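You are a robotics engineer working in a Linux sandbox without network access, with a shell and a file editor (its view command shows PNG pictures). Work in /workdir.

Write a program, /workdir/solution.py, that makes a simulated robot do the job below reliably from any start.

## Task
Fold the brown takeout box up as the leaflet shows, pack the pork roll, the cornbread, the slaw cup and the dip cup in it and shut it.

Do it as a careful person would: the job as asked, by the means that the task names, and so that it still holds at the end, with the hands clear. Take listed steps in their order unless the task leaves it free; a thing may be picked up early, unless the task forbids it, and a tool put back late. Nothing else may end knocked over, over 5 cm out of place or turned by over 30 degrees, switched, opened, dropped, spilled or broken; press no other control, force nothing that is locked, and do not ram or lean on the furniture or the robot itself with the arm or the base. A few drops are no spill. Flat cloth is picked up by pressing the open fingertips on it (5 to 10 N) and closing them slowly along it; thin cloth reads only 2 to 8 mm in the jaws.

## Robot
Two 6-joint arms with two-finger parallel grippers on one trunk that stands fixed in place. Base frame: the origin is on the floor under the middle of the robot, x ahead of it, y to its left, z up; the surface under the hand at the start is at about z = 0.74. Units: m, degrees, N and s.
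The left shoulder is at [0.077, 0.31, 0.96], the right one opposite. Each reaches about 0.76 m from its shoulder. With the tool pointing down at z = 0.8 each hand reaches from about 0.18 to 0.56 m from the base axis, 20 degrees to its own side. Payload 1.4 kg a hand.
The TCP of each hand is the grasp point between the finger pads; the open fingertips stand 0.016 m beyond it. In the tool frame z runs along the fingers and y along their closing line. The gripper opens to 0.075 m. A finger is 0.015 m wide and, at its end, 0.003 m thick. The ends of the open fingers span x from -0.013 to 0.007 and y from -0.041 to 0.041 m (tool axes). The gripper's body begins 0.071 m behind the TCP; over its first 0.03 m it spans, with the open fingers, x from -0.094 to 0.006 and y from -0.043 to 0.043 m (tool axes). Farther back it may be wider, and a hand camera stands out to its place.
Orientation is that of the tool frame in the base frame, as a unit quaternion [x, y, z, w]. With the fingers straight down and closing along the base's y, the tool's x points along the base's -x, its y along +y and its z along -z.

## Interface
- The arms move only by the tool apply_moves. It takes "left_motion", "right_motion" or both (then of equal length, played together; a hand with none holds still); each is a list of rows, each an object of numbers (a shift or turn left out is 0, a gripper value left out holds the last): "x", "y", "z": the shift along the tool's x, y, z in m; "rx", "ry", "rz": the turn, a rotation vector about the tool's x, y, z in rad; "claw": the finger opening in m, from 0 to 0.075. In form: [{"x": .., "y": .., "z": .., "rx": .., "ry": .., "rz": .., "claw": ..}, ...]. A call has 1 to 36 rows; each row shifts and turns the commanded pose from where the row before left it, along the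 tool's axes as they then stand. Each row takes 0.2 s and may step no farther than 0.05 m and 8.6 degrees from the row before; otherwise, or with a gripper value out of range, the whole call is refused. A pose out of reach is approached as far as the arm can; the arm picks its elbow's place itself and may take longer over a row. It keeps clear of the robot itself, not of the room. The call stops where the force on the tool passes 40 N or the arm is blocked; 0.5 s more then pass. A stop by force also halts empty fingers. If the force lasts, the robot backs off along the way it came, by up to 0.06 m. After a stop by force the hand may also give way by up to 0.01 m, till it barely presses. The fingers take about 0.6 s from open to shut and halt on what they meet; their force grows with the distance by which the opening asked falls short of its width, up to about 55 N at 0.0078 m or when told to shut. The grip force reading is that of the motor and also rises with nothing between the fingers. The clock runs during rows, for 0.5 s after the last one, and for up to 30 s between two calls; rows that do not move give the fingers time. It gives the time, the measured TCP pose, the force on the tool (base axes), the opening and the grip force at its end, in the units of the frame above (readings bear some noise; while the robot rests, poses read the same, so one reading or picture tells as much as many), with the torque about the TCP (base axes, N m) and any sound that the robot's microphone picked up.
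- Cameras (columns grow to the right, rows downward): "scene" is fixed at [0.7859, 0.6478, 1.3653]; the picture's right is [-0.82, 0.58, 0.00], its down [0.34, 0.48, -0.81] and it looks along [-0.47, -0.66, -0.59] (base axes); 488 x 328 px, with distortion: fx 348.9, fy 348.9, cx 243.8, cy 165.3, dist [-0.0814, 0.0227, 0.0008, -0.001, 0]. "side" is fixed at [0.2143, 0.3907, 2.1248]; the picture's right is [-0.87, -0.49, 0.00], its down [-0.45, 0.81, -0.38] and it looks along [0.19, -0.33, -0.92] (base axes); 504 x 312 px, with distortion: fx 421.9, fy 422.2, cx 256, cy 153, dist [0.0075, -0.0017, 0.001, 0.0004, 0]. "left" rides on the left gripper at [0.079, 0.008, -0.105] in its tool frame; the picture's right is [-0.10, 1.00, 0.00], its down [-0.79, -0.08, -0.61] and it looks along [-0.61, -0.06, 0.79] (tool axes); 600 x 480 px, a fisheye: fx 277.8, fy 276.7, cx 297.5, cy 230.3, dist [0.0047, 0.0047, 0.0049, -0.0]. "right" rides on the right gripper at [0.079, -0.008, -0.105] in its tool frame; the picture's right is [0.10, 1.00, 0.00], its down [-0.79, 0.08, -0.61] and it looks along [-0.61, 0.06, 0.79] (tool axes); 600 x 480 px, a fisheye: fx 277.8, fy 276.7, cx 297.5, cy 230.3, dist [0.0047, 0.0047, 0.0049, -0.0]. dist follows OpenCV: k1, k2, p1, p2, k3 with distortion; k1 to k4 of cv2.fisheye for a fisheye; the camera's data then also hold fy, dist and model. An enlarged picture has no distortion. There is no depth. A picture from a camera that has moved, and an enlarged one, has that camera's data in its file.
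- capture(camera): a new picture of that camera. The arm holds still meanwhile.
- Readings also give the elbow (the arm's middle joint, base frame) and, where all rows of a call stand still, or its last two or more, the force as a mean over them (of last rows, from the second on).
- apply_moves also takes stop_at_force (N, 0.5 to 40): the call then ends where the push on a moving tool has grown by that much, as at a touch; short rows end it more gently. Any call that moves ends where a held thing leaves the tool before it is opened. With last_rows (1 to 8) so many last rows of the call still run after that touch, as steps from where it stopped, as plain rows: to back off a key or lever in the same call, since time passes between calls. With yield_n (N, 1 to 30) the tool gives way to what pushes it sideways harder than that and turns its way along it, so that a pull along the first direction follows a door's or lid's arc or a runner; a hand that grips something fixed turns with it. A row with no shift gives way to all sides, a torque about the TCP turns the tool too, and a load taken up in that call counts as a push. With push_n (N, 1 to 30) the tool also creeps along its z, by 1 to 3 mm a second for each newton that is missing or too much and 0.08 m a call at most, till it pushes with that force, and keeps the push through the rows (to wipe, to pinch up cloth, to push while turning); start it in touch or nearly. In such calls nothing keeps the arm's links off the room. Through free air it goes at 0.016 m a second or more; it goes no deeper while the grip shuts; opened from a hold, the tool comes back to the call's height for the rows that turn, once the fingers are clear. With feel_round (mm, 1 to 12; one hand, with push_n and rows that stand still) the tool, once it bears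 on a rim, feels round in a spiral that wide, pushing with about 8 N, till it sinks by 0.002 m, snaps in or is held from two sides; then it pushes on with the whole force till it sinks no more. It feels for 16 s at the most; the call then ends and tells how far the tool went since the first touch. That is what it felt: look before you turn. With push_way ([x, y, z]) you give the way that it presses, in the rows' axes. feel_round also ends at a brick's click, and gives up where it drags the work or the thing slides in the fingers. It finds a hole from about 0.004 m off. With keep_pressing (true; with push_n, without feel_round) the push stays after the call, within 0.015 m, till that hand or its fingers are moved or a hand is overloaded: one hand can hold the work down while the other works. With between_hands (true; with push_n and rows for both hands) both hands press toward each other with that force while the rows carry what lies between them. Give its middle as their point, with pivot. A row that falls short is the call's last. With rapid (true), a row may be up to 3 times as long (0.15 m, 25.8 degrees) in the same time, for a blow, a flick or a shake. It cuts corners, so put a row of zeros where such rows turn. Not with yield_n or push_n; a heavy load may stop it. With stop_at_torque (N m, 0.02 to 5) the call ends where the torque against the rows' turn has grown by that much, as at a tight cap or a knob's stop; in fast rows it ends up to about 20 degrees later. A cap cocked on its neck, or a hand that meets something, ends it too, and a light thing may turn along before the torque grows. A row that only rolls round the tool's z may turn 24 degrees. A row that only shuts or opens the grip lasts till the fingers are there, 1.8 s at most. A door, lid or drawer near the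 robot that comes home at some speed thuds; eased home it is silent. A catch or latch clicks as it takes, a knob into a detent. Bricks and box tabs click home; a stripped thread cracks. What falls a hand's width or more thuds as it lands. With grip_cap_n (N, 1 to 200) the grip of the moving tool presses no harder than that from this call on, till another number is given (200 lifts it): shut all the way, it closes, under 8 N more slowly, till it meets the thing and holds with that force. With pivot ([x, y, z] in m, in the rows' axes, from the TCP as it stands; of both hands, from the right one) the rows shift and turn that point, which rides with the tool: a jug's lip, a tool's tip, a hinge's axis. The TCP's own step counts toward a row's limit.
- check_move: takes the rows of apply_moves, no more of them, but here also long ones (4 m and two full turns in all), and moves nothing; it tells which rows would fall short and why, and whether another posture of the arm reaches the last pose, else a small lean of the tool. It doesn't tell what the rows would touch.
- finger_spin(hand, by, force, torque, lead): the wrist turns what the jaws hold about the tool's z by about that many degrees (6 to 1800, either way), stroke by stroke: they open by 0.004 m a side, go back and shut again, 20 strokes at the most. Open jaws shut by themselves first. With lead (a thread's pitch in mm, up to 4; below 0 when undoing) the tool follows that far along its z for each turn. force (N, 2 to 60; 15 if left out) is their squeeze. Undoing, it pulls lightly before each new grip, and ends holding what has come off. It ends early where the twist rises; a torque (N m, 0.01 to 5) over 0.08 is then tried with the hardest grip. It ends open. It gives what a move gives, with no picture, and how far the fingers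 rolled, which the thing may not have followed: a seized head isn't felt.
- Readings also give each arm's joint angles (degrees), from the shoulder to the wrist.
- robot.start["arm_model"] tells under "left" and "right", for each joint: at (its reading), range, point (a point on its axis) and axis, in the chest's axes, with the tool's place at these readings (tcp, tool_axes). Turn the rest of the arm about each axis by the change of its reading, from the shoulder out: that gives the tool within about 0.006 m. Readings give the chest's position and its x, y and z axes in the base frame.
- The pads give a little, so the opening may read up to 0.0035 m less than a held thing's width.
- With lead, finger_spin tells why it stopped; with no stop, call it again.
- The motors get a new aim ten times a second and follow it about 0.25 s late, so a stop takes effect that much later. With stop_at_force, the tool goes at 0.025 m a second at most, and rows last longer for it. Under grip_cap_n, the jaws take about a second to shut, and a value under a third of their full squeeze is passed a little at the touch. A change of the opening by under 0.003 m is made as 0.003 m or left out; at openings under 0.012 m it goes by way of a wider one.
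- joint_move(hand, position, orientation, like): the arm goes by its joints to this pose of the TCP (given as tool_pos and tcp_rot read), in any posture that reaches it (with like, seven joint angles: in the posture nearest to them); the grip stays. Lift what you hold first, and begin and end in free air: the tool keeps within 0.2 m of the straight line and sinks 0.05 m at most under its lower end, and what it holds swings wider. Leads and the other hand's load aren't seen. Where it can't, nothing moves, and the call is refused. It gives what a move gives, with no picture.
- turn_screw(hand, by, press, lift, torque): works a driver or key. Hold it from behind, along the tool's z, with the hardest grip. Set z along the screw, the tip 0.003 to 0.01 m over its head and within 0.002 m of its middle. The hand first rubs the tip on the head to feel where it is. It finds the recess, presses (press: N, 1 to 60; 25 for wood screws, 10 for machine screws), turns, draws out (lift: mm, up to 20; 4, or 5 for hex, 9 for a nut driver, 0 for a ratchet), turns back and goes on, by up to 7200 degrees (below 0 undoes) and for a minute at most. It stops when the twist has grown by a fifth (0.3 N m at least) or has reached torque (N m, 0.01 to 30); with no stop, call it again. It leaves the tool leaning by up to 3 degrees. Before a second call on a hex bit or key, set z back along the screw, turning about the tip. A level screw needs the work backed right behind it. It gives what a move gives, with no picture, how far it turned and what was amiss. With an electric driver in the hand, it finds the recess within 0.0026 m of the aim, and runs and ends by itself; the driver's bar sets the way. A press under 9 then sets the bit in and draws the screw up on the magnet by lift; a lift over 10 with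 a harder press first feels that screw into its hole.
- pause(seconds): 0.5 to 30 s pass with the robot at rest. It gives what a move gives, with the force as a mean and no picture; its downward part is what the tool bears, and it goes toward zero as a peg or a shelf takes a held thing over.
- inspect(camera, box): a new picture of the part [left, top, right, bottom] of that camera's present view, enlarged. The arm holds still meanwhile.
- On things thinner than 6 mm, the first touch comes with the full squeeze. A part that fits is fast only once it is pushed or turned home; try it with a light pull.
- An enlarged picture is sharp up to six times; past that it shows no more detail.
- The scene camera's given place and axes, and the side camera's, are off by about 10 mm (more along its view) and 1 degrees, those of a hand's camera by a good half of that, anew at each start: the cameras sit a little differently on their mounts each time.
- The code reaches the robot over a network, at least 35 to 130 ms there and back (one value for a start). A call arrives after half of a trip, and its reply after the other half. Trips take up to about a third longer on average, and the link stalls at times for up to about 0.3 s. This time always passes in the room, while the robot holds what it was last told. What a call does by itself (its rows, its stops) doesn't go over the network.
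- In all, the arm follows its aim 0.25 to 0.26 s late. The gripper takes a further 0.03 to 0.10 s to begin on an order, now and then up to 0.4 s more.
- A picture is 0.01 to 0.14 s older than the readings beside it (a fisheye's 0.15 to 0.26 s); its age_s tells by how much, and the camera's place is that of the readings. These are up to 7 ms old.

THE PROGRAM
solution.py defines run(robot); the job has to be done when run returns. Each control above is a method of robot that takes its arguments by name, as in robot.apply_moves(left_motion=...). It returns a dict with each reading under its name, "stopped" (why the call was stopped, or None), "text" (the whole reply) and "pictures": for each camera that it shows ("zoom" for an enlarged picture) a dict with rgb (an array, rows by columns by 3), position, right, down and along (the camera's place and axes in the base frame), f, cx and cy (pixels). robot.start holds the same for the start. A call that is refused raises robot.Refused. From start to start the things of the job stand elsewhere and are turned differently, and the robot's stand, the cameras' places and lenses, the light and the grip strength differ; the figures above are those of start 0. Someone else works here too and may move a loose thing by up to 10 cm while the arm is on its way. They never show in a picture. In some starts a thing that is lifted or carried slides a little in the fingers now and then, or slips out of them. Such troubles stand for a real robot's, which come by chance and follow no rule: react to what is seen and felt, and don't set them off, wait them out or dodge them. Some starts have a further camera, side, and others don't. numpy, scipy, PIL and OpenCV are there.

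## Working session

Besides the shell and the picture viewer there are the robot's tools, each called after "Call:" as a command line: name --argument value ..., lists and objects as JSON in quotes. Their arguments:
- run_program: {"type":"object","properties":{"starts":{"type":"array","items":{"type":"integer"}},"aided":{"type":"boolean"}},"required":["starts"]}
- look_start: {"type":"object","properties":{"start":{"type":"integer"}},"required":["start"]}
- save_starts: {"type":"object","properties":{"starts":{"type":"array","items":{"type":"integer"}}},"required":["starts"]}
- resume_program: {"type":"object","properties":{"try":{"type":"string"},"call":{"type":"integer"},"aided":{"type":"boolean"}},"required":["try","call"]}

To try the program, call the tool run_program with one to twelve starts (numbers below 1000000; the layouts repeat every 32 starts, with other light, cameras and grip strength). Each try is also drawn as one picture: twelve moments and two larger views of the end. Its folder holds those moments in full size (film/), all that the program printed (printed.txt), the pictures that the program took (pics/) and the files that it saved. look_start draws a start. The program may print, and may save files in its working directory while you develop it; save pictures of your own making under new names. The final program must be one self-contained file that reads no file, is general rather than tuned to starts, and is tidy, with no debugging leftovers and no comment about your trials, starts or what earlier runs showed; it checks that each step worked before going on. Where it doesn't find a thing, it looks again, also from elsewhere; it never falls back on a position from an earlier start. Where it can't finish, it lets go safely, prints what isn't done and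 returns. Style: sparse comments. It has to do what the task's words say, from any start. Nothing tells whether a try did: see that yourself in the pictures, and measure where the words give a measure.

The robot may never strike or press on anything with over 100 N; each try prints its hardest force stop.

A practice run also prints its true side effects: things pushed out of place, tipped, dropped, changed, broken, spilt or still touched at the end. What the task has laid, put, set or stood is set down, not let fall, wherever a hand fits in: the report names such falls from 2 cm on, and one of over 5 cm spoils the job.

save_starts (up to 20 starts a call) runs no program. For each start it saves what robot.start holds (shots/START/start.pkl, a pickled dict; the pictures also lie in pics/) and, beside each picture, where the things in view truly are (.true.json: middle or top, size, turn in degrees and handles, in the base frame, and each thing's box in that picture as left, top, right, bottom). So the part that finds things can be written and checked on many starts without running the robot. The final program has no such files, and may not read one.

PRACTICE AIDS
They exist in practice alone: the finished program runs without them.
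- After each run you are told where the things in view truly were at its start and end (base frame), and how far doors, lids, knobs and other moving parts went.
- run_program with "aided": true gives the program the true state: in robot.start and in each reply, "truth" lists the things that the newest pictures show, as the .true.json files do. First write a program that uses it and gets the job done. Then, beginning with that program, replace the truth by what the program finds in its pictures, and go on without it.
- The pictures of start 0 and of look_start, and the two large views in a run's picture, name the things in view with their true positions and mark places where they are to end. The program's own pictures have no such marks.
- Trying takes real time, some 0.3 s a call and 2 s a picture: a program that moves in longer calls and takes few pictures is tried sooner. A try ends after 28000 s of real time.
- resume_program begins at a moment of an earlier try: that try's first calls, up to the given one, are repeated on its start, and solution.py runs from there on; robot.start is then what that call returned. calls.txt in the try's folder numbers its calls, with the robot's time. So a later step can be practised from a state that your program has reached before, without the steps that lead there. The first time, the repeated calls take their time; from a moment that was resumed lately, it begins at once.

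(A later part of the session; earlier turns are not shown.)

```bash
cd /workdir && cat src/a_core.py src/d_arm.py
```

```text
import copy
import re
from collections import namedtuple

import cv2
import numpy as np
from scipy.optimize import least_squares
from scipy.spatial.transform import Rotation as Rot

TABLE = 0.74
CARD = 0.003
WIDE = 0.075
UP = np.array([0.0, 0.0, 1.0])
ZERO = np.zeros(3)
TIP = np.array([0.0, 0.0, 0.016])
WRIST = np.array([0.0447, 0.0, 0.182])
UPPER, FORE, HAND = 0.264, 0.2522, 0.074
GAINS = np.array([80.0, 80, 80, 10, 10, 10])
LIMITS = np.array([[-148, -88, 16, -88, -88, -118], [173, 118, 175, 88, 88, 118]])
SIDE = {'left': 1, 'right': -1}
RANDOM = np.random.default_rng(1)


class Failed(Exception):
    pass


def vec(*v):
    return np.array(v, float)


def combos(*axes):
    return [a.ravel() for a in np.meshgrid(*axes)]


def norm(v):
    return np.linalg.norm(v, axis=-1)


def unit(v):
    v = np.asarray(v, float)
    return v / np.maximum(norm(v), 1e-12)[..., None]


def capped(v, most):
    return v * min(1.0, most / max(norm(v), 1e-9))


def expm(v):
    return cv2.Rodrigues(np.asarray(v, float))[0]


def logm(R):
    return Rot.from_matrix(R).as_rotvec()


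def sind(a):
    return np.sin(np.radians(a))


def cosd(a):
    return np.cos(np.radians(a))


def about(k, a):
    R = np.zeros(np.shape(a) + (3, 3))
    i, j = (k + 1) % 3, (k + 2) % 3
    R[..., k, k] = 1
    R[..., i, i] = R[..., j, j] = cosd(a)
    R[..., j, i] = sind(a)
    R[..., i, j] = -R[..., j, i]
    return R


def rx(a):
    return about(0, a)


def ry(a):
    return about(1, a)


def rz(a):
    return about(2, a)


def hor(az):
    return rz(az)[..., 0]


def lean(az, tilt):
    """Direction that is tilted from straight down toward the azimuth."""
    return (rz(az) @ ry(180 - np.asarray(tilt)))[..., 2]


def frame(z, x):
    """Tool axes from the fingers' direction and the camera's side."""
    z = unit(z)
    y = unit(np.cross(z, x))
    return np.stack([np.cross(y, z), y, z + 0 * y], -1)


def azimuth(v):
    return np.degrees(np.arctan2(v[..., 1], v[..., 0]))


def wrap(a):
    return (a + 180) % 360 - 180


def shoulder(name):
    return vec(0.06, 0.3 * SIDE[name], 0.96)


def ik(name, tip, R):
    """Joint angles for fingertip poses, and the reach left over."""
    w = tip - R @ WRIST - shoulder(name)
    a = azimuth(w)
    L = rz(-a) @ R
    yaw = np.degrees(np.arcsin(np.clip(L[..., 1, 2], -1, 1)))
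    pitch = np.degrees(np.arctan2(L[..., 0, 2], L[..., 2, 2])) % 360
    r = norm(w[..., :2]) - 0.02 - HAND * sind(pitch)
    h = w[..., 2] - HAND * cosd(pitch)
    d = np.hypot(r, h)
    el = np.arccos(np.clip((d * d - UPPER ** 2 - FORE ** 2) / (2 * UPPER * FORE), -1, 1))
    sh = np.degrees(np.arctan2(r, h) - np.arctan2(FORE * np.sin(el), UPPER + FORE * np.cos(el)))
    el = np.degrees(el) + 13.76
    roll = azimuth((rx(yaw) @ ry(-pitch) @ L)[..., 0])
    return np.stack([a, sh, el, pitch - sh - el, yaw, roll], -1), UPPER + FORE - d


def links(name, q):
    """Shoulder, elbow, wrist joints and fingertip, and the tool's axes."""
    a, sh, el, bend, yaw, roll = np.moveaxis(q, -1, 0)
    A = rz(a)
    pts = [shoulder(name) + A[..., 0] * 0.02]
    for length, angle in ((UPPER, sh), (FORE, sh + el - 13.76), (HAND, sh + el + bend)):
        pts.append(pts[-1] + (A @ ry(angle))[..., 2] * length)
    R = A @ ry(sh + el + bend) @ rx(-yaw) @ rz(roll)
    return pts + [pts[-1] + R @ WRIST], R


def fk(name, q):
    pts, R = links(name, q)
    return pts[-1], R


def jacobian(name, q):
    """Fingertip shift and turn for each joint's turn."""
    pts, R = links(name, q)
    A = rz(q[..., 0])
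    axes = [A[..., 2], A[..., 1], A[..., 1], A[..., 1], -(A @ ry(q[..., 1:4].sum(-1)))[..., 0], R[..., 2]]
    points = [shoulder(name), *pts[:4], pts[3]]
    return np.stack([np.concatenate([np.cross(a, pts[4] - p), a], -1) for a, p in zip(axes, points)], -1)


def loaded(name, q, force):
    """The angles that the soft joints must be asked for to push with this force."""
    return q + np.degrees(force @ jacobian(name, q)[..., :3, :] / GAINS)


def slack(q):
    return np.minimum(q - LIMITS[0], LIMITS[1] - q).min(-1)


# Joint offsets, the shoulder's shift and turn, the camera's shift and turn, the fingertip's shift, and the joints' sag.
CAL_SIGMA = np.r_[1, 1.5, 2, 4, 3, 3, [0.012] * 3, [0.008] * 3, 0.008, 0.008, 0.012, [0.02] * 3, 0.002, 0.001, 0.002, 1.5, 1.5, 3, 3]
LAG = 0.085
FRICTION = vec(0.28, 0.62, 0.46, 0.35, 0.35, 0.43)
SHORTFALL = re.compile(r'(left|right) hand out of reach.*?\(row (\d+):.*?short by ([\d.]+) m')
SOUNDS = re.compile(r'heard: (.*)')


class Arm:
    """Poses are the fingertip's place and the tool's axes: raw as read, cmd as commanded, goal as truly wanted."""

    def __init__(self, robot, name):
        self.robot, self.name, self.other = robot, name, None
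        self.cal, self.bias, self.going = np.zeros(len(CAL_SIGMA)), np.zeros(6), np.zeros(6)
        self.shift = self.burden = ZERO
        self.read(robot.start)
        self.cmd = self.goal = self.raw
        self.claw, self.adrift, self.moving, self.watched, self.clicks = WIDE, False, False, None, 0
        p, R = told_pose(robot.start['pictures'][name])
        self.mount = self.raw[1].T @ (p - self.raw[0]), self.raw[1].T @ R

    def read(self, reply):
        if self.name + '_tool_pos' in reply:
            R = Rot.from_quat(reply[self.name + '_tcp_rot']).as_matrix()
            self.raw = np.array(reply[self.name + '_tool_pos']) + R @ TIP, R
            self.width, self.squeeze = reply[self.name + '_gripper_width'], reply[self.name + '_finger_force']
            self.reply = reply

    def offsets(self, q, cal):
        """How far the joints truly stand from their readings."""
        pts, R = links(self.name, q)
        mass, out = pts[4] - R @ vec(0.04, 0, 0.13), hor(q[..., 0])
        levers = [((mass - p) * way).sum(-1) for p, way in zip(pts, (out, out, out, np.cross(UP, out)))]
        return cal[:6] + np.stack([0 * levers[0], *levers, 0 * levers[0]], -1) * np.r_[0, cal[21:25], 0] / 0.3

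    def mounted(self, points, cal):
        s = shoulder(self.name)
        return (points - s) @ expm(cal[9:12]).T + s + cal[6:9] + self.shift

    def pose(self, q, cal=None):
        cal = self.cal if cal is None else cal
        p, R = fk(self.name, q + self.offsets(q, cal))
        return self.mounted(p + R @ cal[18:21], cal), expm(cal[9:12]) @ R

    def body(self, q, width=0.0, shape=body):
        centres, radii = shape(self.name, q + self.offsets(q, self.cal), width)
        return np.float32(self.mounted(centres, self.cal)), radii

    def solve(self, tip, R):
        """Joint readings that put the fingertip there, and the degrees left to the nearest limit."""
        cal, B, s = self.cal, expm(self.cal[9:12]), shoulder(self.name)
        q, reach = ik(self.name, (tip - cal[6:9] - self.shift - s) @ B + s - B.T @ R @ cal[18:21], B.T @ R)
        q = q - self.offsets(q - cal[:6], cal)
        return q, np.minimum(slack(q), reach * 600)

    def joints(self, tip, R):
        return self.solve(tip, R)[0]

    def lens(self, cal):
        p, R = self.mount
        return p + R @ cal[12:15] - cal[18:21], R @ expm(cal[15:18])

    def camera(self, q, cal=None):
        cal = self.cal if cal is None else cal
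        (p, R), (eye, axes) = self.pose(q, cal), self.lens(cal)
        return p + R @ eye, R @ axes

    def tip_pixel(self, picture, y, cal, back=0.0):
        eye, axes = self.lens(cal)
        return project(picture, (vec(0.0055, y, -back) - eye) @ axes)

    @property
    def q(self):
        return ik(self.name, *self.raw)[0]

    @property
    def pos(self):
        return self.pose(self.q)[0]

    def target(self, tip, R, force=ZERO, torque=ZERO, going=0):
        """What to command so that the soft joints get there and push with this force."""
        q = self.joints(tip, R)
        twist = jacobian(self.name, q).T @ np.r_[force + self.burden, torque]
        return fk(self.name, q + self.bias + going * FRICTION + np.degrees(twist / GAINS))

    def bearable(self, tip, R, force):
        """The share of this force under which the tool still counts as following."""
        return min(1.0, LAG / max(norm(self.target(tip, R, force)[0] - self.target(tip, R)[0]), 1e-6))

    def targets(self, way):
        q, found = self.joints(*self.goal), []
        for point in way:
            q, before = self.joints(point.tip, point.R), q
            self.going = np.clip(self.going + wrap(q - before) / 0.25, -1, 1)
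            found.append(self.target(*point[:4], self.going))
        self.goal = way[-1][:2]
        return [self.cmd] + found

    def path(self, way, **options):
        play({self: way}, **options)

    def go(self, tip, R=None, **options):
        self.path([Point(tip, self.goal[1] if R is None else R)], **options)

    def grip(self, claw, cap):
        self.path([Point(*self.goal, claw=claw, rows=2)], grip_cap_n=cap)

    def check(self, within):
        if norm(self.pos - self.goal[0]) > within:
            raise Failed(f'something is in the way of the {self.name} hand')

    def settle(self, times=2):
        for _ in range(times):
            p, R = self.pose(self.q)
            if norm(self.goal[0] - p) < 0.0015 and norm(logm(self.goal[1] @ R.T)) < 0.015:
                break
            error = wrap(self.joints(*self.goal) - self.q)
            back = (error * self.going < 0) & (np.abs(error) > 0.1)
            self.bias = np.clip(self.bias + 0.9 * error * ~back, -2, 2)
            self.going = np.where(back, np.sign(error), self.going)
            self.go(*self.goal)

    def calm(self):
        """Waits till both arms are at rest, since their cameras' pictures come late."""
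        for _ in range(4):
            if self.moving or self.other.moving:
                reply = self.robot.pause(seconds=0.5)
                for arm in self, self.other:
                    before = arm.raw
                    arm.read(reply)
                    arm.moving = apart(before, arm.raw) > 0.003

    def take_stock(self):
        self.goal = self.pose(self.q)

    def resync(self):
        """In free air, makes the commanded pose known again after a call that ended early."""
        p, R = self.cmd = self.raw
        try:
            self.read(self.robot.joint_move(hand=self.name, position=list(p - R @ TIP), orientation=list(Rot.from_matrix(R).as_quat()),
                                            like=list(self.reply[self.name + '_joint angles'])))
            self.adrift = False
        except self.robot.Refused:
            pass
        self.take_stock()


Point = namedtuple('Point', 'tip R force torque claw rows', defaults=(ZERO, ZERO, None, 1))


def blend(a, b, share):
    return a[0] + (b[0] - a[0]) * share, a[1] @ expm(logm(a[1].T @ b[1]) * share)


def row(a, b):
    return np.r_[a[1].T @ (b[0] - a[0] - (b[1] - a[1]) @ TIP), logm(a[1].T @ b[1])]


def apart(a, b):
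    return norm(row(a, b) * [1, 1, 1, 0.12, 0.12, 0.12])


def send(poses, claws, options):
    """Commands the poses row by row; tells why that was stopped, if it was."""
    arms = list(poses)
    for first in range(0, len(claws[arms[0]]), 36):
        rows = range(first, min(first + 36, len(claws[arms[0]])))
        motions = {arm.name + '_motion': [dict(zip(('x', 'y', 'z', 'rx', 'ry', 'rz'), row(*poses[arm][i:i + 2]).tolist()), **claws[arm][i]) for i in rows]
                   for arm in arms}
        reply = arms[0].robot.apply_moves(**motions, **options)
        short = {name: (first + int(number), float(by)) for name, number, by in SHORTFALL.findall(reply['text'])}
        last = min([number for number, _ in short.values()] + [rows.stop])
        arms[0].clicks += ''.join(SOUNDS.findall(reply['text'])[:1]).count('click')
        for arm in arms[0], arms[0].other:
            arm.read(reply)
        for arm in arms:
            a, b = poses[arm][last - 1:last + 1]
            arm.cmd, arm.moving, arm.watched = arm.raw if reply['stopped'] else b, True, None
            if arm.name in short and not reply['stopped']:
                arm.cmd = blend(a, b, max(0, 1 - short[arm.name][1] / (norm(b[0] - a[0]) + 1e-6)))
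            arm.adrift |= bool(reply['stopped']) or arm.name in short
        if reply['stopped'] or short:
            return reply['stopped']
    return None


def play(ways, step=0.03, turn=7.5, slips=3, **options):
    """Takes one or both hands through their points at the same moments. It goes on so many times after card has slipped from the fingers."""
    arms = list(ways)
    targets = {arm: arm.targets(ways[arm]) for arm in arms}
    poses, claws = {arm: [arm.cmd] for arm in arms}, {arm: [] for arm in arms}
    for k in range(len(ways[arms[0]])):
        legs = [row(*targets[arm][k:k + 2]) for arm in arms]
        count = int(max(max(norm(leg[:3]) / step + 1, np.degrees(norm(leg[3:])) / turn + 1, ways[arm][k].rows) for leg, arm in zip(legs, arms)))
        for arm in arms:
            claw = ways[arm][k].claw
            arm.claw = arm.claw if claw is None else float(np.clip(claw, 0, WIDE))
            poses[arm] += [blend(*targets[arm][k:k + 2], (i + 1) / count) for i in range(count)]
            claws[arm] += [{} if claw is None else {'claw': arm.claw}] + [{}] * (count - 1)
    stopped = send(poses, claws, options)
    if stopped and slips and 'left the tool' in stopped:
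        k = np.argmin([apart(arms[0].pose(arms[0].q), point) for point in ways[arms[0]]])
        play({arm: way[k:] for arm, way in ways.items()}, step, turn, slips - 1, **options)
    elif stopped or max(apart(arm.cmd, poses[arm][-1]) for arm in arms) > 0.025:
        raise Failed(f'the {arms[0].name} arm was held up ({stopped or "out of reach"})')


def calibrate(arms, box, views, tips, pictures):
    """Fits each arm's errors, and the blank's pose, to the cameras' places over the blank and to the fingertips' pixels."""
    start, count = box.pose, len(CAL_SIGMA)

    def residuals(x):
        box.set(*(start + x[:3] * [0.02, 0.02, 3]))
        out = [x]
        for i, arm in enumerate(arms):
            cal, tip = x[3 + i * count:3 + (i + 1) * count] * CAL_SIGMA, -arm.mount[0] @ arm.mount[1]
            q, eyes, axes = (np.array(part) for part in zip(*views[arm]))
            p, R = arm.camera(q, cal)
            out += [(p + R @ tip - box.w(eyes + axes @ tip)).ravel() / 0.0008, logm(R @ np.swapaxes(box.R @ axes, 1, 2)).ravel() / 0.004]
            out += [(arm.tip_pixel(pictures[arm.name], y, cal) - uv) / 0.3 for y, *uv in tips[arm]]
        return np.concatenate(out)

    x = least_squares(residuals, np.zeros(3 + count * len(arms)), max_nfev=6).x
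    x = least_squares(residuals, x, loss='soft_l1', f_scale=2, max_nfev=10).x
    for i, arm in enumerate(arms):
        arm.cal = x[3 + i * count:3 + (i + 1) * count] * CAL_SIGMA
    return np.median(np.abs(residuals(x)[len(x):]))
```

```bash
cd /workdir && sed -n 1,420p src/e_plan.py
```

```text
Option = namedtuple('Option', 'merit arm sweep R entry balls')
Pair = namedtuple('Pair', 'merit option spot grip')
Plan = namedtuple('Plan', 'merit arm how')
NO_PLAN = Plan(-np.inf, None, None)
CHAIN = 'front', 'top', 'inner'
WALLS, FRONT_EARS, BACK_EARS = ('near', 'far'), ('far front ear', 'near front ear'), ('far back ear', 'near back ear')
EARS = FRONT_EARS + BACK_EARS


def postures(name, tip, tilts=(0, 10, 20, 30, 40, 50), step=20):
    """Tool axes all round, as seen from the shoulder."""
    az = azimuth(tip - shoulder(name))
    grid = np.array([(a, t, r) for t in tilts for a in np.arange(-180, 180, 360 / max(1, round(t * 0.6))) for r in range(-180, 180, step)], float)
    return rz(az + grid[:, 0]) @ ry(-grid[:, 1]) @ rz(grid[:, 2] - grid[:, 0]) @ np.diag([-1.0, 1, -1])


def room(arm, q, box, things, touched=(), width=0.0):
    """Least distance from the arm to the table, the trunk, the things and the card that it isn't to touch."""
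    C, r = arm.body(q, width)
    fingers, rest = (C[..., :FINGERS, :], r[:FINGERS]), (C[..., FINGERS:, :], r[FINGERS:])
    return np.min([slab_gap(*fingers, box.slabs(touched) + things), slab_gap(*rest, box.slabs() + things + TRUNK),
                   (C[..., 32:, 2] - r[32:]).min(-1) - TABLE - CARD], 0)


def guarded(arm, q, width=0.0):
    """Room to the trunk as the robot's own guard reckons it from the asked angles."""
    return slab_gap(*coarse(*body(arm.name, q, width)), TRUNK) - 0.006


def cloud(arm, q, asked, width=0.0):
    """All the room that the arm takes at these joint angles, as one set of balls."""
    parts = [coarse(*arm.body(np.reshape(q, (-1, 6)), width)), coarse(*body(arm.name, np.reshape(asked, (-1, 6)), width))]
    centres = np.concatenate([part[0] for part in parts])
    return centres.reshape(-1, 3), np.tile(parts[0][1], len(centres))


def merit(lee, gap):
    return np.minimum(np.minimum(lee / 14, gap / 0.012), 1)


def rate(arm, moments, things):
    """Merit of each posture along moments of (tips, axes, force, box, panels that may be touched, opening)."""
    lee, share, angles = 99, 1, []
    for tips, Rs, force, *_ in moments:
        q, left = arm.solve(tips, Rs)
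        asked = loaded(arm.name, q, force)
        if norm(force) > 8:
            borne = LAG / np.maximum(LAG, norm(fk(arm.name, asked)[0] - fk(arm.name, q)[0]))
            asked, share = q + (asked - q) * borne[:, None], np.minimum(share, borne)
        angles.append((q, asked))
        lee = np.minimum(lee, np.minimum(left, slack(asked) + 3))
    gap = np.where(lee > 5, 1.0, -1.0)
    for (q, asked), (*_, box, touched, width) in zip(angles, moments):
        ok = gap > 0.002
        if ok.any():
            gap[ok] = np.min([gap[ok], room(arm, q[ok], box, things, touched, width), guarded(arm, asked[ok], width)], 0)
    return merit(lee, gap) + share - 1


def route(arm, q0, q1, box, things, other, width):
    """Joint angles along a free way from q0 to q1."""
    def margin(q):
        return np.min([room(arm, q, box, things, (), width) / 0.025, guarded(arm, q, width) / 0.015, slack(q) / 5,
                       ball_gap(*coarse(*body(arm.name, q, width)), *other) / 0.04, (arm.pose(q)[0][..., 2] - TABLE) / 0.03], 0)

    def along(corners, n):
        f = (np.arange(1, n + 1) / n)[:, None]
        legs = corners[..., :-1, None, :] * (1 - f) + corners[..., 1:, None, :] * f
        return legs.reshape(*corners.shape[:-2], -1, 6)

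    def cost(corners):
        return np.abs(np.diff(corners, axis=-2) * [1.6, 1.6, 1.2, 1, 1, 1]).max(-1).sum(-1)

    need = min(1.0, 0.85 * margin(np.array([q0, q1])).min())
    best = -np.inf, None
    for spread in (0, 8, 16, 30):
        n = 120 if spread else 1
        shift = RANDOM.normal(size=(n, 1, 6)) * [0.7, 0.7, 0.7, 1.5, 1.5, 2] + [0, -0.8, 0, 0.8, 0, 0]
        vias = q0 + (q1 - q0) * np.sort(RANDOM.uniform(size=(n, 2, 1)), 1) + spread * (shift + 0.4 * RANDOM.normal(size=(n, 2, 6)))
        ways = np.concatenate([np.tile(q0, (n, 1, 1)), vias, np.tile(q1, (n, 1, 1))], 1)
        ways = ways[np.argsort(cost(ways))]
        rough = margin(along(ways, 3)).min(-1)
        for i in np.argsort(-np.minimum(rough, need), kind='stable')[:8]:
            m = margin(along(ways[i], 14)).min()
            if m > best[0]:
                best = m, ways[i]
            if m >= need:
                return along(ways[i], 14)
    if best[0] < min(0.4, need - 0.2):
        raise Failed(f'no free way for the {arm.name} arm')
    return along(best[1], 14)


def thin(arm, way):
    """Poses along the way, one row apart."""
    tips, Rs = fk(arm.name, way)
    turn = np.degrees(np.arccos(np.clip((np.einsum('nij,nij->n', Rs[1:], Rs[:-1]) - 1) / 2, -1, 1)))
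    done = np.r_[0, np.cumsum(np.maximum(norm(np.diff(tips, axis=0)) / 0.04, turn / 7.5) + 1e-9)]
    marks = np.linspace(0, done[-1], int(done[-1]) + 2)[1:]
    return list(zip(*arm.pose(np.stack([np.interp(marks, done, j) for j in way.T], 1))))


def finger_edges():
    depth = np.arange(0, 60, 2.0)
    half = np.interp(depth, (0, 28, 68), (2, 6.5, 23.5))
    return np.array([(x, s * h, -d) for d, h in zip(depth, half) for x in (6, -7 - 0.93 * d) for s in (1, -1)]) / 1000


EDGES = finger_edges()


def standoff(slab, P, away, Rs, edges=EDGES):
    """How far from P the shut fingers must stand to just touch the slab."""
    middle, R, half = slab
    Q = np.moveaxis((P[..., None, :] - middle + edges @ np.swapaxes(Rs, -1, -2)) @ R, -1, 0)
    v = away @ R + 1e-9
    ends = [(-q / k - abs(h / k), -q / k + abs(h / k)) for q, k, h in zip(Q, v, half)]
    enter, leave = np.max([e[0] for e in ends], 0), np.min([e[1] for e in ends], 0)
    return np.where(leave > enter, leave, -0.03).max(-1)


class Touch:
    """One moment of a push on a panel's outer face, with a thrust toward its hinge."""

    def __init__(self, box, name, radius, along, force, thrust=0.0, width=0.0, lead=0.0):
        self.box, self.name, self.radius, self.width, self.thrust, self.lead = box, name, radius, width, thrust, lead
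        self.rounds = 4 if thrust > 1 or name.endswith(('wing', 'flap')) else 1
        O, M = box.hinge(name)
        self.P = O + M @ vec(radius, along, 0)
        self.away = unit(vec(*-M[:2, 2], max(-M[2, 2], 0)))
        self.force = M @ vec(-thrust, 0, force)
        self.turn = expm(unit(np.cross(UP, self.away)) * np.radians(lead))

    def level(self, Rs):
        return self.P + UP * np.maximum(0, TABLE + 0.0015 + lowest(Rs) - self.P[2])[..., None]

    def tips(self, Rs):
        P = self.level(Rs)
        return P + self.away * standoff(self.box.slab(self.name), P, self.away, Rs)[..., None]

    def flaw(self, Rs, tips):
        """Loss of merit where the fingers bear too near the hinge or far above their tips."""
        further, P = self.box.bent({self.name: self.box.angles[self.name] + 12}), self.level(Rs)
        d = (tips - P) @ self.away
        if self.lead:
            high = d - standoff(self.box.slab(self.name), P, self.away, Rs, EDGES[:20])
            return 15 * high + 6 * np.abs(d) + 0.3 * ramp(high, 0, 0.002) * (self.name in EARS and self.box.angles[self.name] < 55)
        lever = (d - standoff(further.slab(self.name), P, self.away, Rs)) / np.radians(12)
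        return 6 * np.abs(d) + (0 if self.thrust else np.maximum(0, 1 - lever / self.radius / 0.7))


class Sweep:
    """Shut fingers carry a panel through its touches."""

    def __init__(self, touches, touched=()):
        self.touches, self.touched = touches, touched or (touches[0].name,)

    def postures(self, hand, middle):
        return postures(hand, middle, (0, 10, 20, 30, 40))

    def options(self, arm, things, count):
        """The best unlike postures, each with the place to come from and the balls that the arm sweeps."""
        first, middle = self.touches[0], self.touches[len(self.touches) // 2].P
        Rs = self.postures(arm.name, middle)
        Rs = Rs[arm.solve(middle, self.touches[len(self.touches) // 2].turn @ Rs)[1] > 3]
        if not len(Rs):
            return []
        axes = [t.turn @ Rs for t in self.touches]
        tips = [t.tips(R) for t, R in zip(self.touches, axes)]
        entry = tips[0] + first.away * 0.012 - axes[0][..., 2] * 0.045
        moments = [(entry, axes[0], ZERO, first.box, (), first.width), (tips[0] + first.away * 0.012, axes[0], ZERO, first.box, self.touched, first.width)]
        moments += [(tip, R, t.force, t.box, self.touched, t.width) for tip, R, t in zip(tips, axes, self.touches)]
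        flaws = [t.flaw(R, tip) for tip, R, t in zip(tips, axes, self.touches)]
        score = rate(arm, moments, things) - np.max(flaws[1:], 0) - 0.1 * (1 + axes[0][:, 2, 2])
        out = []
        for i in np.argsort(-score):
            if score[i] < 0.2 or len(out) == count:
                break
            if all(np.trace(Rs[i].T @ o.R) < 2.8 for o in out):
                picks = [moments[k] for k in (0, 2, len(moments) // 2, -3, -1)]
                qs = [arm.joints(m[0][i], m[1][i]) for m in picks]
                out.append(Option(score[i], arm, self, Rs[i], entry[i], cloud(arm, qs[1::2], [loaded(arm.name, q, m[2]) for q, m in zip(qs, picks)])))
        return out


def choices(arm, sweeps, things, count):
    return sorted((option for sweep in sweeps for option in sweep.options(arm, things, count)), key=lambda o: -o.merit)


class Straddle(Touch):
    """A touch by the inner one of the open fingers, with the other outside the front wall."""

    def outward(self, Rs):
        return Rs[..., 1] * np.sign(Rs[..., 1] @ -self.box.R[:, 1])[..., None] * self.width / 2

    def tips(self, Rs):
        return super().tips(Rs) + self.outward(Rs)

    def flaw(self, Rs, tips):
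        return 0 * tips[:, 0]


class Saddle(Straddle):
    """The fingers astride the upright front wall, the inner tip that far inside it and below its top."""

    def __init__(self, box, along, inside, below, width, load):
        angle = np.degrees(np.arctan2(inside, -below))
        super().__init__(box.bent({'front': 90, 'top': min(angle, 90), 'inner': max(angle - 90, 0)}), 'inner', 0.03, along, 0, 0, width)
        O, M = self.box.hinge('front')
        self.P, self.rounds = O + M @ vec(span('front') - below, along, inside), 4
        self.away = M @ vec(sind(min(angle, 80)), 0, -cosd(min(angle, 80))) if angle < 120 else UP
        self.force = -self.away * load

    def tips(self, Rs):
        return self.P + UP * lowest(Rs)[..., None] + self.outward(Rs)


class Rollover(Sweep):
    """One finger carries the front wall up and the inner wall over; the other closes on the wall from outside."""

    def __init__(self, box, along):
        def touch(state, radius, force, thrust, width, lead):
            return Straddle(box.bent(dict(zip(CHAIN, state))), 'inner', radius / 1000, along, force, thrust, width / 1000, lead)

        now = vec(*(box.angles[name] for name in CHAIN))
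        sinking = (18, -13, 45, 9), (21, -7, 42, 10), (23, 0, 38, 11), (27, 8, 38, 11), (30, 21, 37, 9), (28, 33, 34, 6)
        if now[1:].sum() > 60:
            fronts = np.linspace(now[0], 88, 5)
            touches = [touch(np.r_[front, now[1:] + k * 2], 16, k * 1.5, -k * 0.4, 42 * (k > 1), 0) for k, front in enumerate(fronts)]
            sinking = [stop for stop in sinking[:-1] if np.degrees(np.arctan2(stop[0], -stop[1])) > now[1:].sum() + 5] + [sinking[-1]]
        else:
            states = [now] + [np.maximum((front, 27, 4), now) for front in (8, 22, 38, 55, 72, 90) if front > now[0]] * bool(now[0] < 40)
            overlap = span('top') * sind(min(sum(now), 55))
            touches = [touch(state, 1000 * (span('inner') - overlap / sind(min(sum(state), 55))), 1.5 * (k > 0), 0.8, 0, 35) for k, state in enumerate(states)]
            again = ((55, 22, 2), 28, 0, 0, 30), ((45, 22, 2), 14, 0, 0, 30), ((62, 24, 3), 14, 1, 0, 25), ((78, 26, 4), 14, 2, 30, 15), ((90, 35, 5), 15, 4, 50, 5)
            touches = touches * bool(now[0] < 40) + [touch(np.maximum(state, now - [2, 0, 0]), radius, force, 0, width, lead) for state, radius, force, width, lead in again]
        touches += [Saddle(box, along, inside / 1000, below / 1000, width / 1000, load) for inside, below, width, load in sinking]
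        self.clamp = Saddle(box, along, 0.0085, 0.03, 0.01, 0)
        super().__init__(touches, CHAIN + FRONT_EARS)

    def postures(self, hand, middle):
        yaw, roll, pitch = combos((-8, 0, 8, 172, 180, 188), (-8, 0, 8), np.arange(-40, 41, 8.0))
        return self.touches[0].box.R @ rx(roll) @ ry(pitch) @ rz(yaw) @ frame(-UP, vec(1, 0, 0))


class Grip:
    """One moment at which the fingers hold a panel by its faces and turn with it."""

    def __init__(self, box, name, spot, start, swivel):
        O, M = box.hinge(name)
        turn = M @ start.hinge(name)[1].T
        self.box, self.name, self.force, self.width = box, name, ZERO, 0.03 if box is start else 0.012
        self.P, self.away, self.turn = O + M @ spot, M[:, 0], expm(-swivel * (logm(turn) @ M[:, 2]) * M[:, 2]) @ turn

    def tips(self, Rs):
        return self.P + 0 * Rs[..., 0]

    def flaw(self, Rs, tips):
        return 0 * tips[:, 0]


class Haul(Sweep):
    def __init__(self, boxes, name, spot, touched, swivel):
        super().__init__([Grip(box, name, spot, boxes[0], swivel) for box in boxes], touched)
        self.spot = spot

    def postures(self, hand, middle):
        pitch, flip = combos(np.arange(-63, 64, 7.0), (1, -1))
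        first = self.touches[0]
        return first.box.hinge(first.name)[1] @ rz(pitch) @ frame(vec(-1, 0, 0), np.multiply.outer(flip, vec(0, 1, 0)))


def pin_options(arm, spots, boxes, things, load, pull):
    """Poses in which shut fingers can hold the card down: merit, tips, axes and balls."""
    Rs = [postures(arm.name, spot, step=30) for spot in spots]
    tips = np.concatenate([spot + UP * lowest(R)[:, None] for spot, R in zip(spots, Rs)])
    Rs = np.concatenate(Rs)
    force = pull - UP * load
    score = rate(arm, [(tips - Rs[..., 2] * 0.04, Rs, ZERO, boxes[0], (), 0)] + [(tips, Rs, force, b, (), 0) for b in boxes], things)
    tips, Rs, score = tips[score > 0.3], Rs[score > 0.3], score[score > 0.3]
    q = arm.joints(tips, Rs)
    asked = loaded(arm.name, q, force)
    lag = norm(fk(arm.name, asked)[0] - fk(arm.name, q)[0])
    score = score - 2 * lag - 20 * np.maximum(0, lag - 0.08)
    keep = np.argsort(-score)[:900]
    centres, radii = coarse(*body(arm.name, np.stack([q, asked], 1)[keep]))
    return score[keep], tips[keep], Rs[keep], centres, radii


def crowding(gap):
    return np.minimum(0, gap / 0.045 - 1) * 1.2


def plan_pair(arms, sweeps, spots, load, things):
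    """Plans, the best first, for one hand to sweep while the other holds the card down."""
    plans, best = [], -1
    touches = sweeps[0].touches
    boxes = [touches[k].box for k in (0, len(touches) // 2, -1)]
    pull = capped(-max((t.force * [1, 1, 0] for t in touches), key=norm), 0.45 * load)
    for arm in arms:
        options = [o for o in choices(arm, sweeps, things, 12)[:16] if o.merit > best] if best < 0.7 and spots else []
        if not options:
            continue
        held, tips, Rs, centres, radii = pin_options(arm.other, spots, boxes, things, load, pull)
        for option in options if len(held) else []:
            twist = np.max([np.abs(np.cross(t.P - tips, t.force)[:, 2]) for t in option.sweep.touches], 0)
            total = np.minimum(held, option.merit) + 0.2 * (held + option.merit - 2) - 0.6 * twist
            if total.max() < best - 0.1:
                continue
            bound = total + crowding(ball_gap(*bulk(centres[:, 1], radii), *bulk(*option.balls)))
            order, top = np.argsort(-bound), None
            for part in np.split(order[:240], range(20, min(240, len(order)), 20)):
                if top and bound[part[0]] < max(top.merit + 0.02, best - 0.1):
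                    break
                both = total[part] + crowding(ball_gap(centres[part], radii, *option.balls).min(-1))
                k = np.argmax(both)
                if not top or both[k] > top.merit:
                    top = Pair(both[k], option, tips[part[k]], Rs[part[k]])
            plans.append(top)
            best = max(best, top.merit)
    return sorted(plans, key=lambda p: -p.merit)


NIP = 25


class Bite:
    """One finger stands inside the crease while the other takes the panel from outside and rolls it up about the first."""

    def __init__(self, box, name, along, pitch, flip, top):
        O, self.M = box.bent({name: 0}).hinge(name)
        self.box, self.name, self.top, self.length = box, name, top, span(name)
        self.behind = min(0.018, WIDE - 0.008 - self.length)
        self.foot = O + self.M @ vec(-self.behind, 0, CARD / 2) + np.multiply.outer(along, self.M[:, 1])
        self.stance = rx(pitch) @ frame(-UP, np.multiply.outer(flip, vec(0, 1, 0)))
        self.corner = np.where(pitch * flip < 0, 0.005, -0.006) * np.minimum(1, np.abs(pitch) / 5)

    def point(self, roll, width, lift=0.0, down=0.0, inward=0.0, share=0.0, twist=0.0, **more):
        R = self.M @ ry(-roll) @ self.stance
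        across = self.M @ ry(-roll) @ vec(width / 2 + 0.001, 0, 0)
        corner = R[..., 0] * self.corner[..., None]
        force = self.M @ vec(-inward, 0, -down)
        torque = np.cross(corner + across * (2 * share - 1), force) - self.M[:, 1] * twist
        return Point(self.foot + UP * lift + across - corner, R, force, torque, **more)

    def slip(self, arm, roll):
        """How far the inner finger stands from its place."""
        return (arm.pos - self.point(roll, arm.width).tip) * [1, 1, 0]

    def moments(self):
        box, name, angle = self.box, self.name, self.box.angles[self.name]
        poses = [(-2, WIDE, 0.02 + self.length * sind(angle), 0), (-2, WIDE, 0, 12), (0, 0.055, 0, 12),
                 (self.top / 3, 0.065, 0, NIP, NIP * 0.3), (self.top, WIDE, 0, 8), (self.top, 0.055, 0, NIP * 0.8, NIP * 0.2)]
        return [(*self.point(*pose)[:3], box, [name] + [n for n in PANELS if PANELS[n][0] == name], pose[1]) for pose in poses]


def plan_bite(arms, box, name, things):
    along, pitch, flip = combos(vec(-1, 0, 1) * (0.04 if name in WALLS else 0.02), np.arange(-40, 41, 8.0), (1, -1))
    best = NO_PLAN
    for arm in arms:
        for top in (40, 34, 28):
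            score = rate(arm, Bite(box, name, along, pitch, flip, top).moments(), things) - np.abs(pitch) / 150 - np.abs(along) + top / 50 - 0.8
            i = np.argmax(score)
            if score[i] > best.merit:
                best = Plan(score[i], arm, Bite(box, name, along[i], pitch[i], flip[i], top))
    return best


def between(box, goal, share):
    return Box(*(box.c + (goal.c - box.c) * share)[:2], box.yaw + wrap(goal.yaw - box.yaw) * share, box.angles)


DRAG = 7


def plan_drag(arms, box, goal, table, things):
    """The hand, and the spot and axes in the box's frame, with which the open fingers can drag the card to the goal."""
    yaw, pitch = combos(np.arange(0, 360, 15.0), np.arange(-40, 41, 10.0))
    stances = rz(yaw) @ ry(pitch) @ frame(-UP, vec(1, 0, 0))
    spots = [vec(0, y, CARD) for y in (0, 0.05, 0.12, 0.2) if min(table.inside(b.w(0, y, 0)) for b in (box, goal)) > 0.05]
    best = NO_PLAN
    for arm in arms:
        for spot in spots:
            force = (unit(goal.c - box.c) * 0.55 - UP) * DRAG
            moments = []
            for share, lift, f in ((0, 0.05, ZERO), (0, 0, force), (0.5, 0, force), (1, 0, force), (1, 0.05, ZERO)):
                b = between(box, goal, share)
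                moments.append((b.w(spot) + UP * (lift + lowest(b.R @ stances))[:, None], b.R @ stances, f, b, (), WIDE))
            score = rate(arm, moments, things) - np.abs(pitch) / 200 - norm(spot[:2] - vec(0, 0.05))
            i = np.argmax(score)
            if score[i] > best.merit:
                best = Plan(score[i], arm, (spot, stances[i]))
    return best


def handles(box):
    """The walls by which the box can be held."""
    return ['front'] if box.angles['front'] > 80 else [wall for wall in WALLS if box.angles[wall] > 65]


def plan_haul(arms, boxes, walls, things):
    """How a hand can take the box through these states by one of the walls."""
    hauls = [Haul(boxes, wall, vec(0.028, along, CARD * (wall == 'front')), CHAIN + FRONT_EARS if wall == 'front' else (wall,), 0)
             for wall in walls for along in (0, 0.025, -0.025)]
    plans = [Plan(o.merit - abs(o.sweep.spot[1]) * 6, arm, o) for arm in arms for o in choices(arm, hauls, things, 1)]
    return max(plans, key=lambda p: p.merit, default=NO_PLAN)


def wall_sweep(box, name, along, press=16):
    start, length = box.angles[name], span(name)
    angles = np.linspace(start, 136, max(4, int((136 - start) / 14)))
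    touches = [Touch(box.bent({name: a}), name, length - np.interp(a, (15, 25, 45, 100, 125), (0.05, 0.032, 0.019, 0.015, 0.01)), along,
                     np.interp(a - start, (0, 15, 100), (0.5, 1.2, 2.5)), np.interp(a, (30, 65), (3, 0))) for a in angles]
    return Sweep(touches + [Touch(box.bent({name: 146}), name, length - 0.01, along, press)])


def tuck_sweep(box, name, along, top):
    start, length = box.angles[name], span(name)
```

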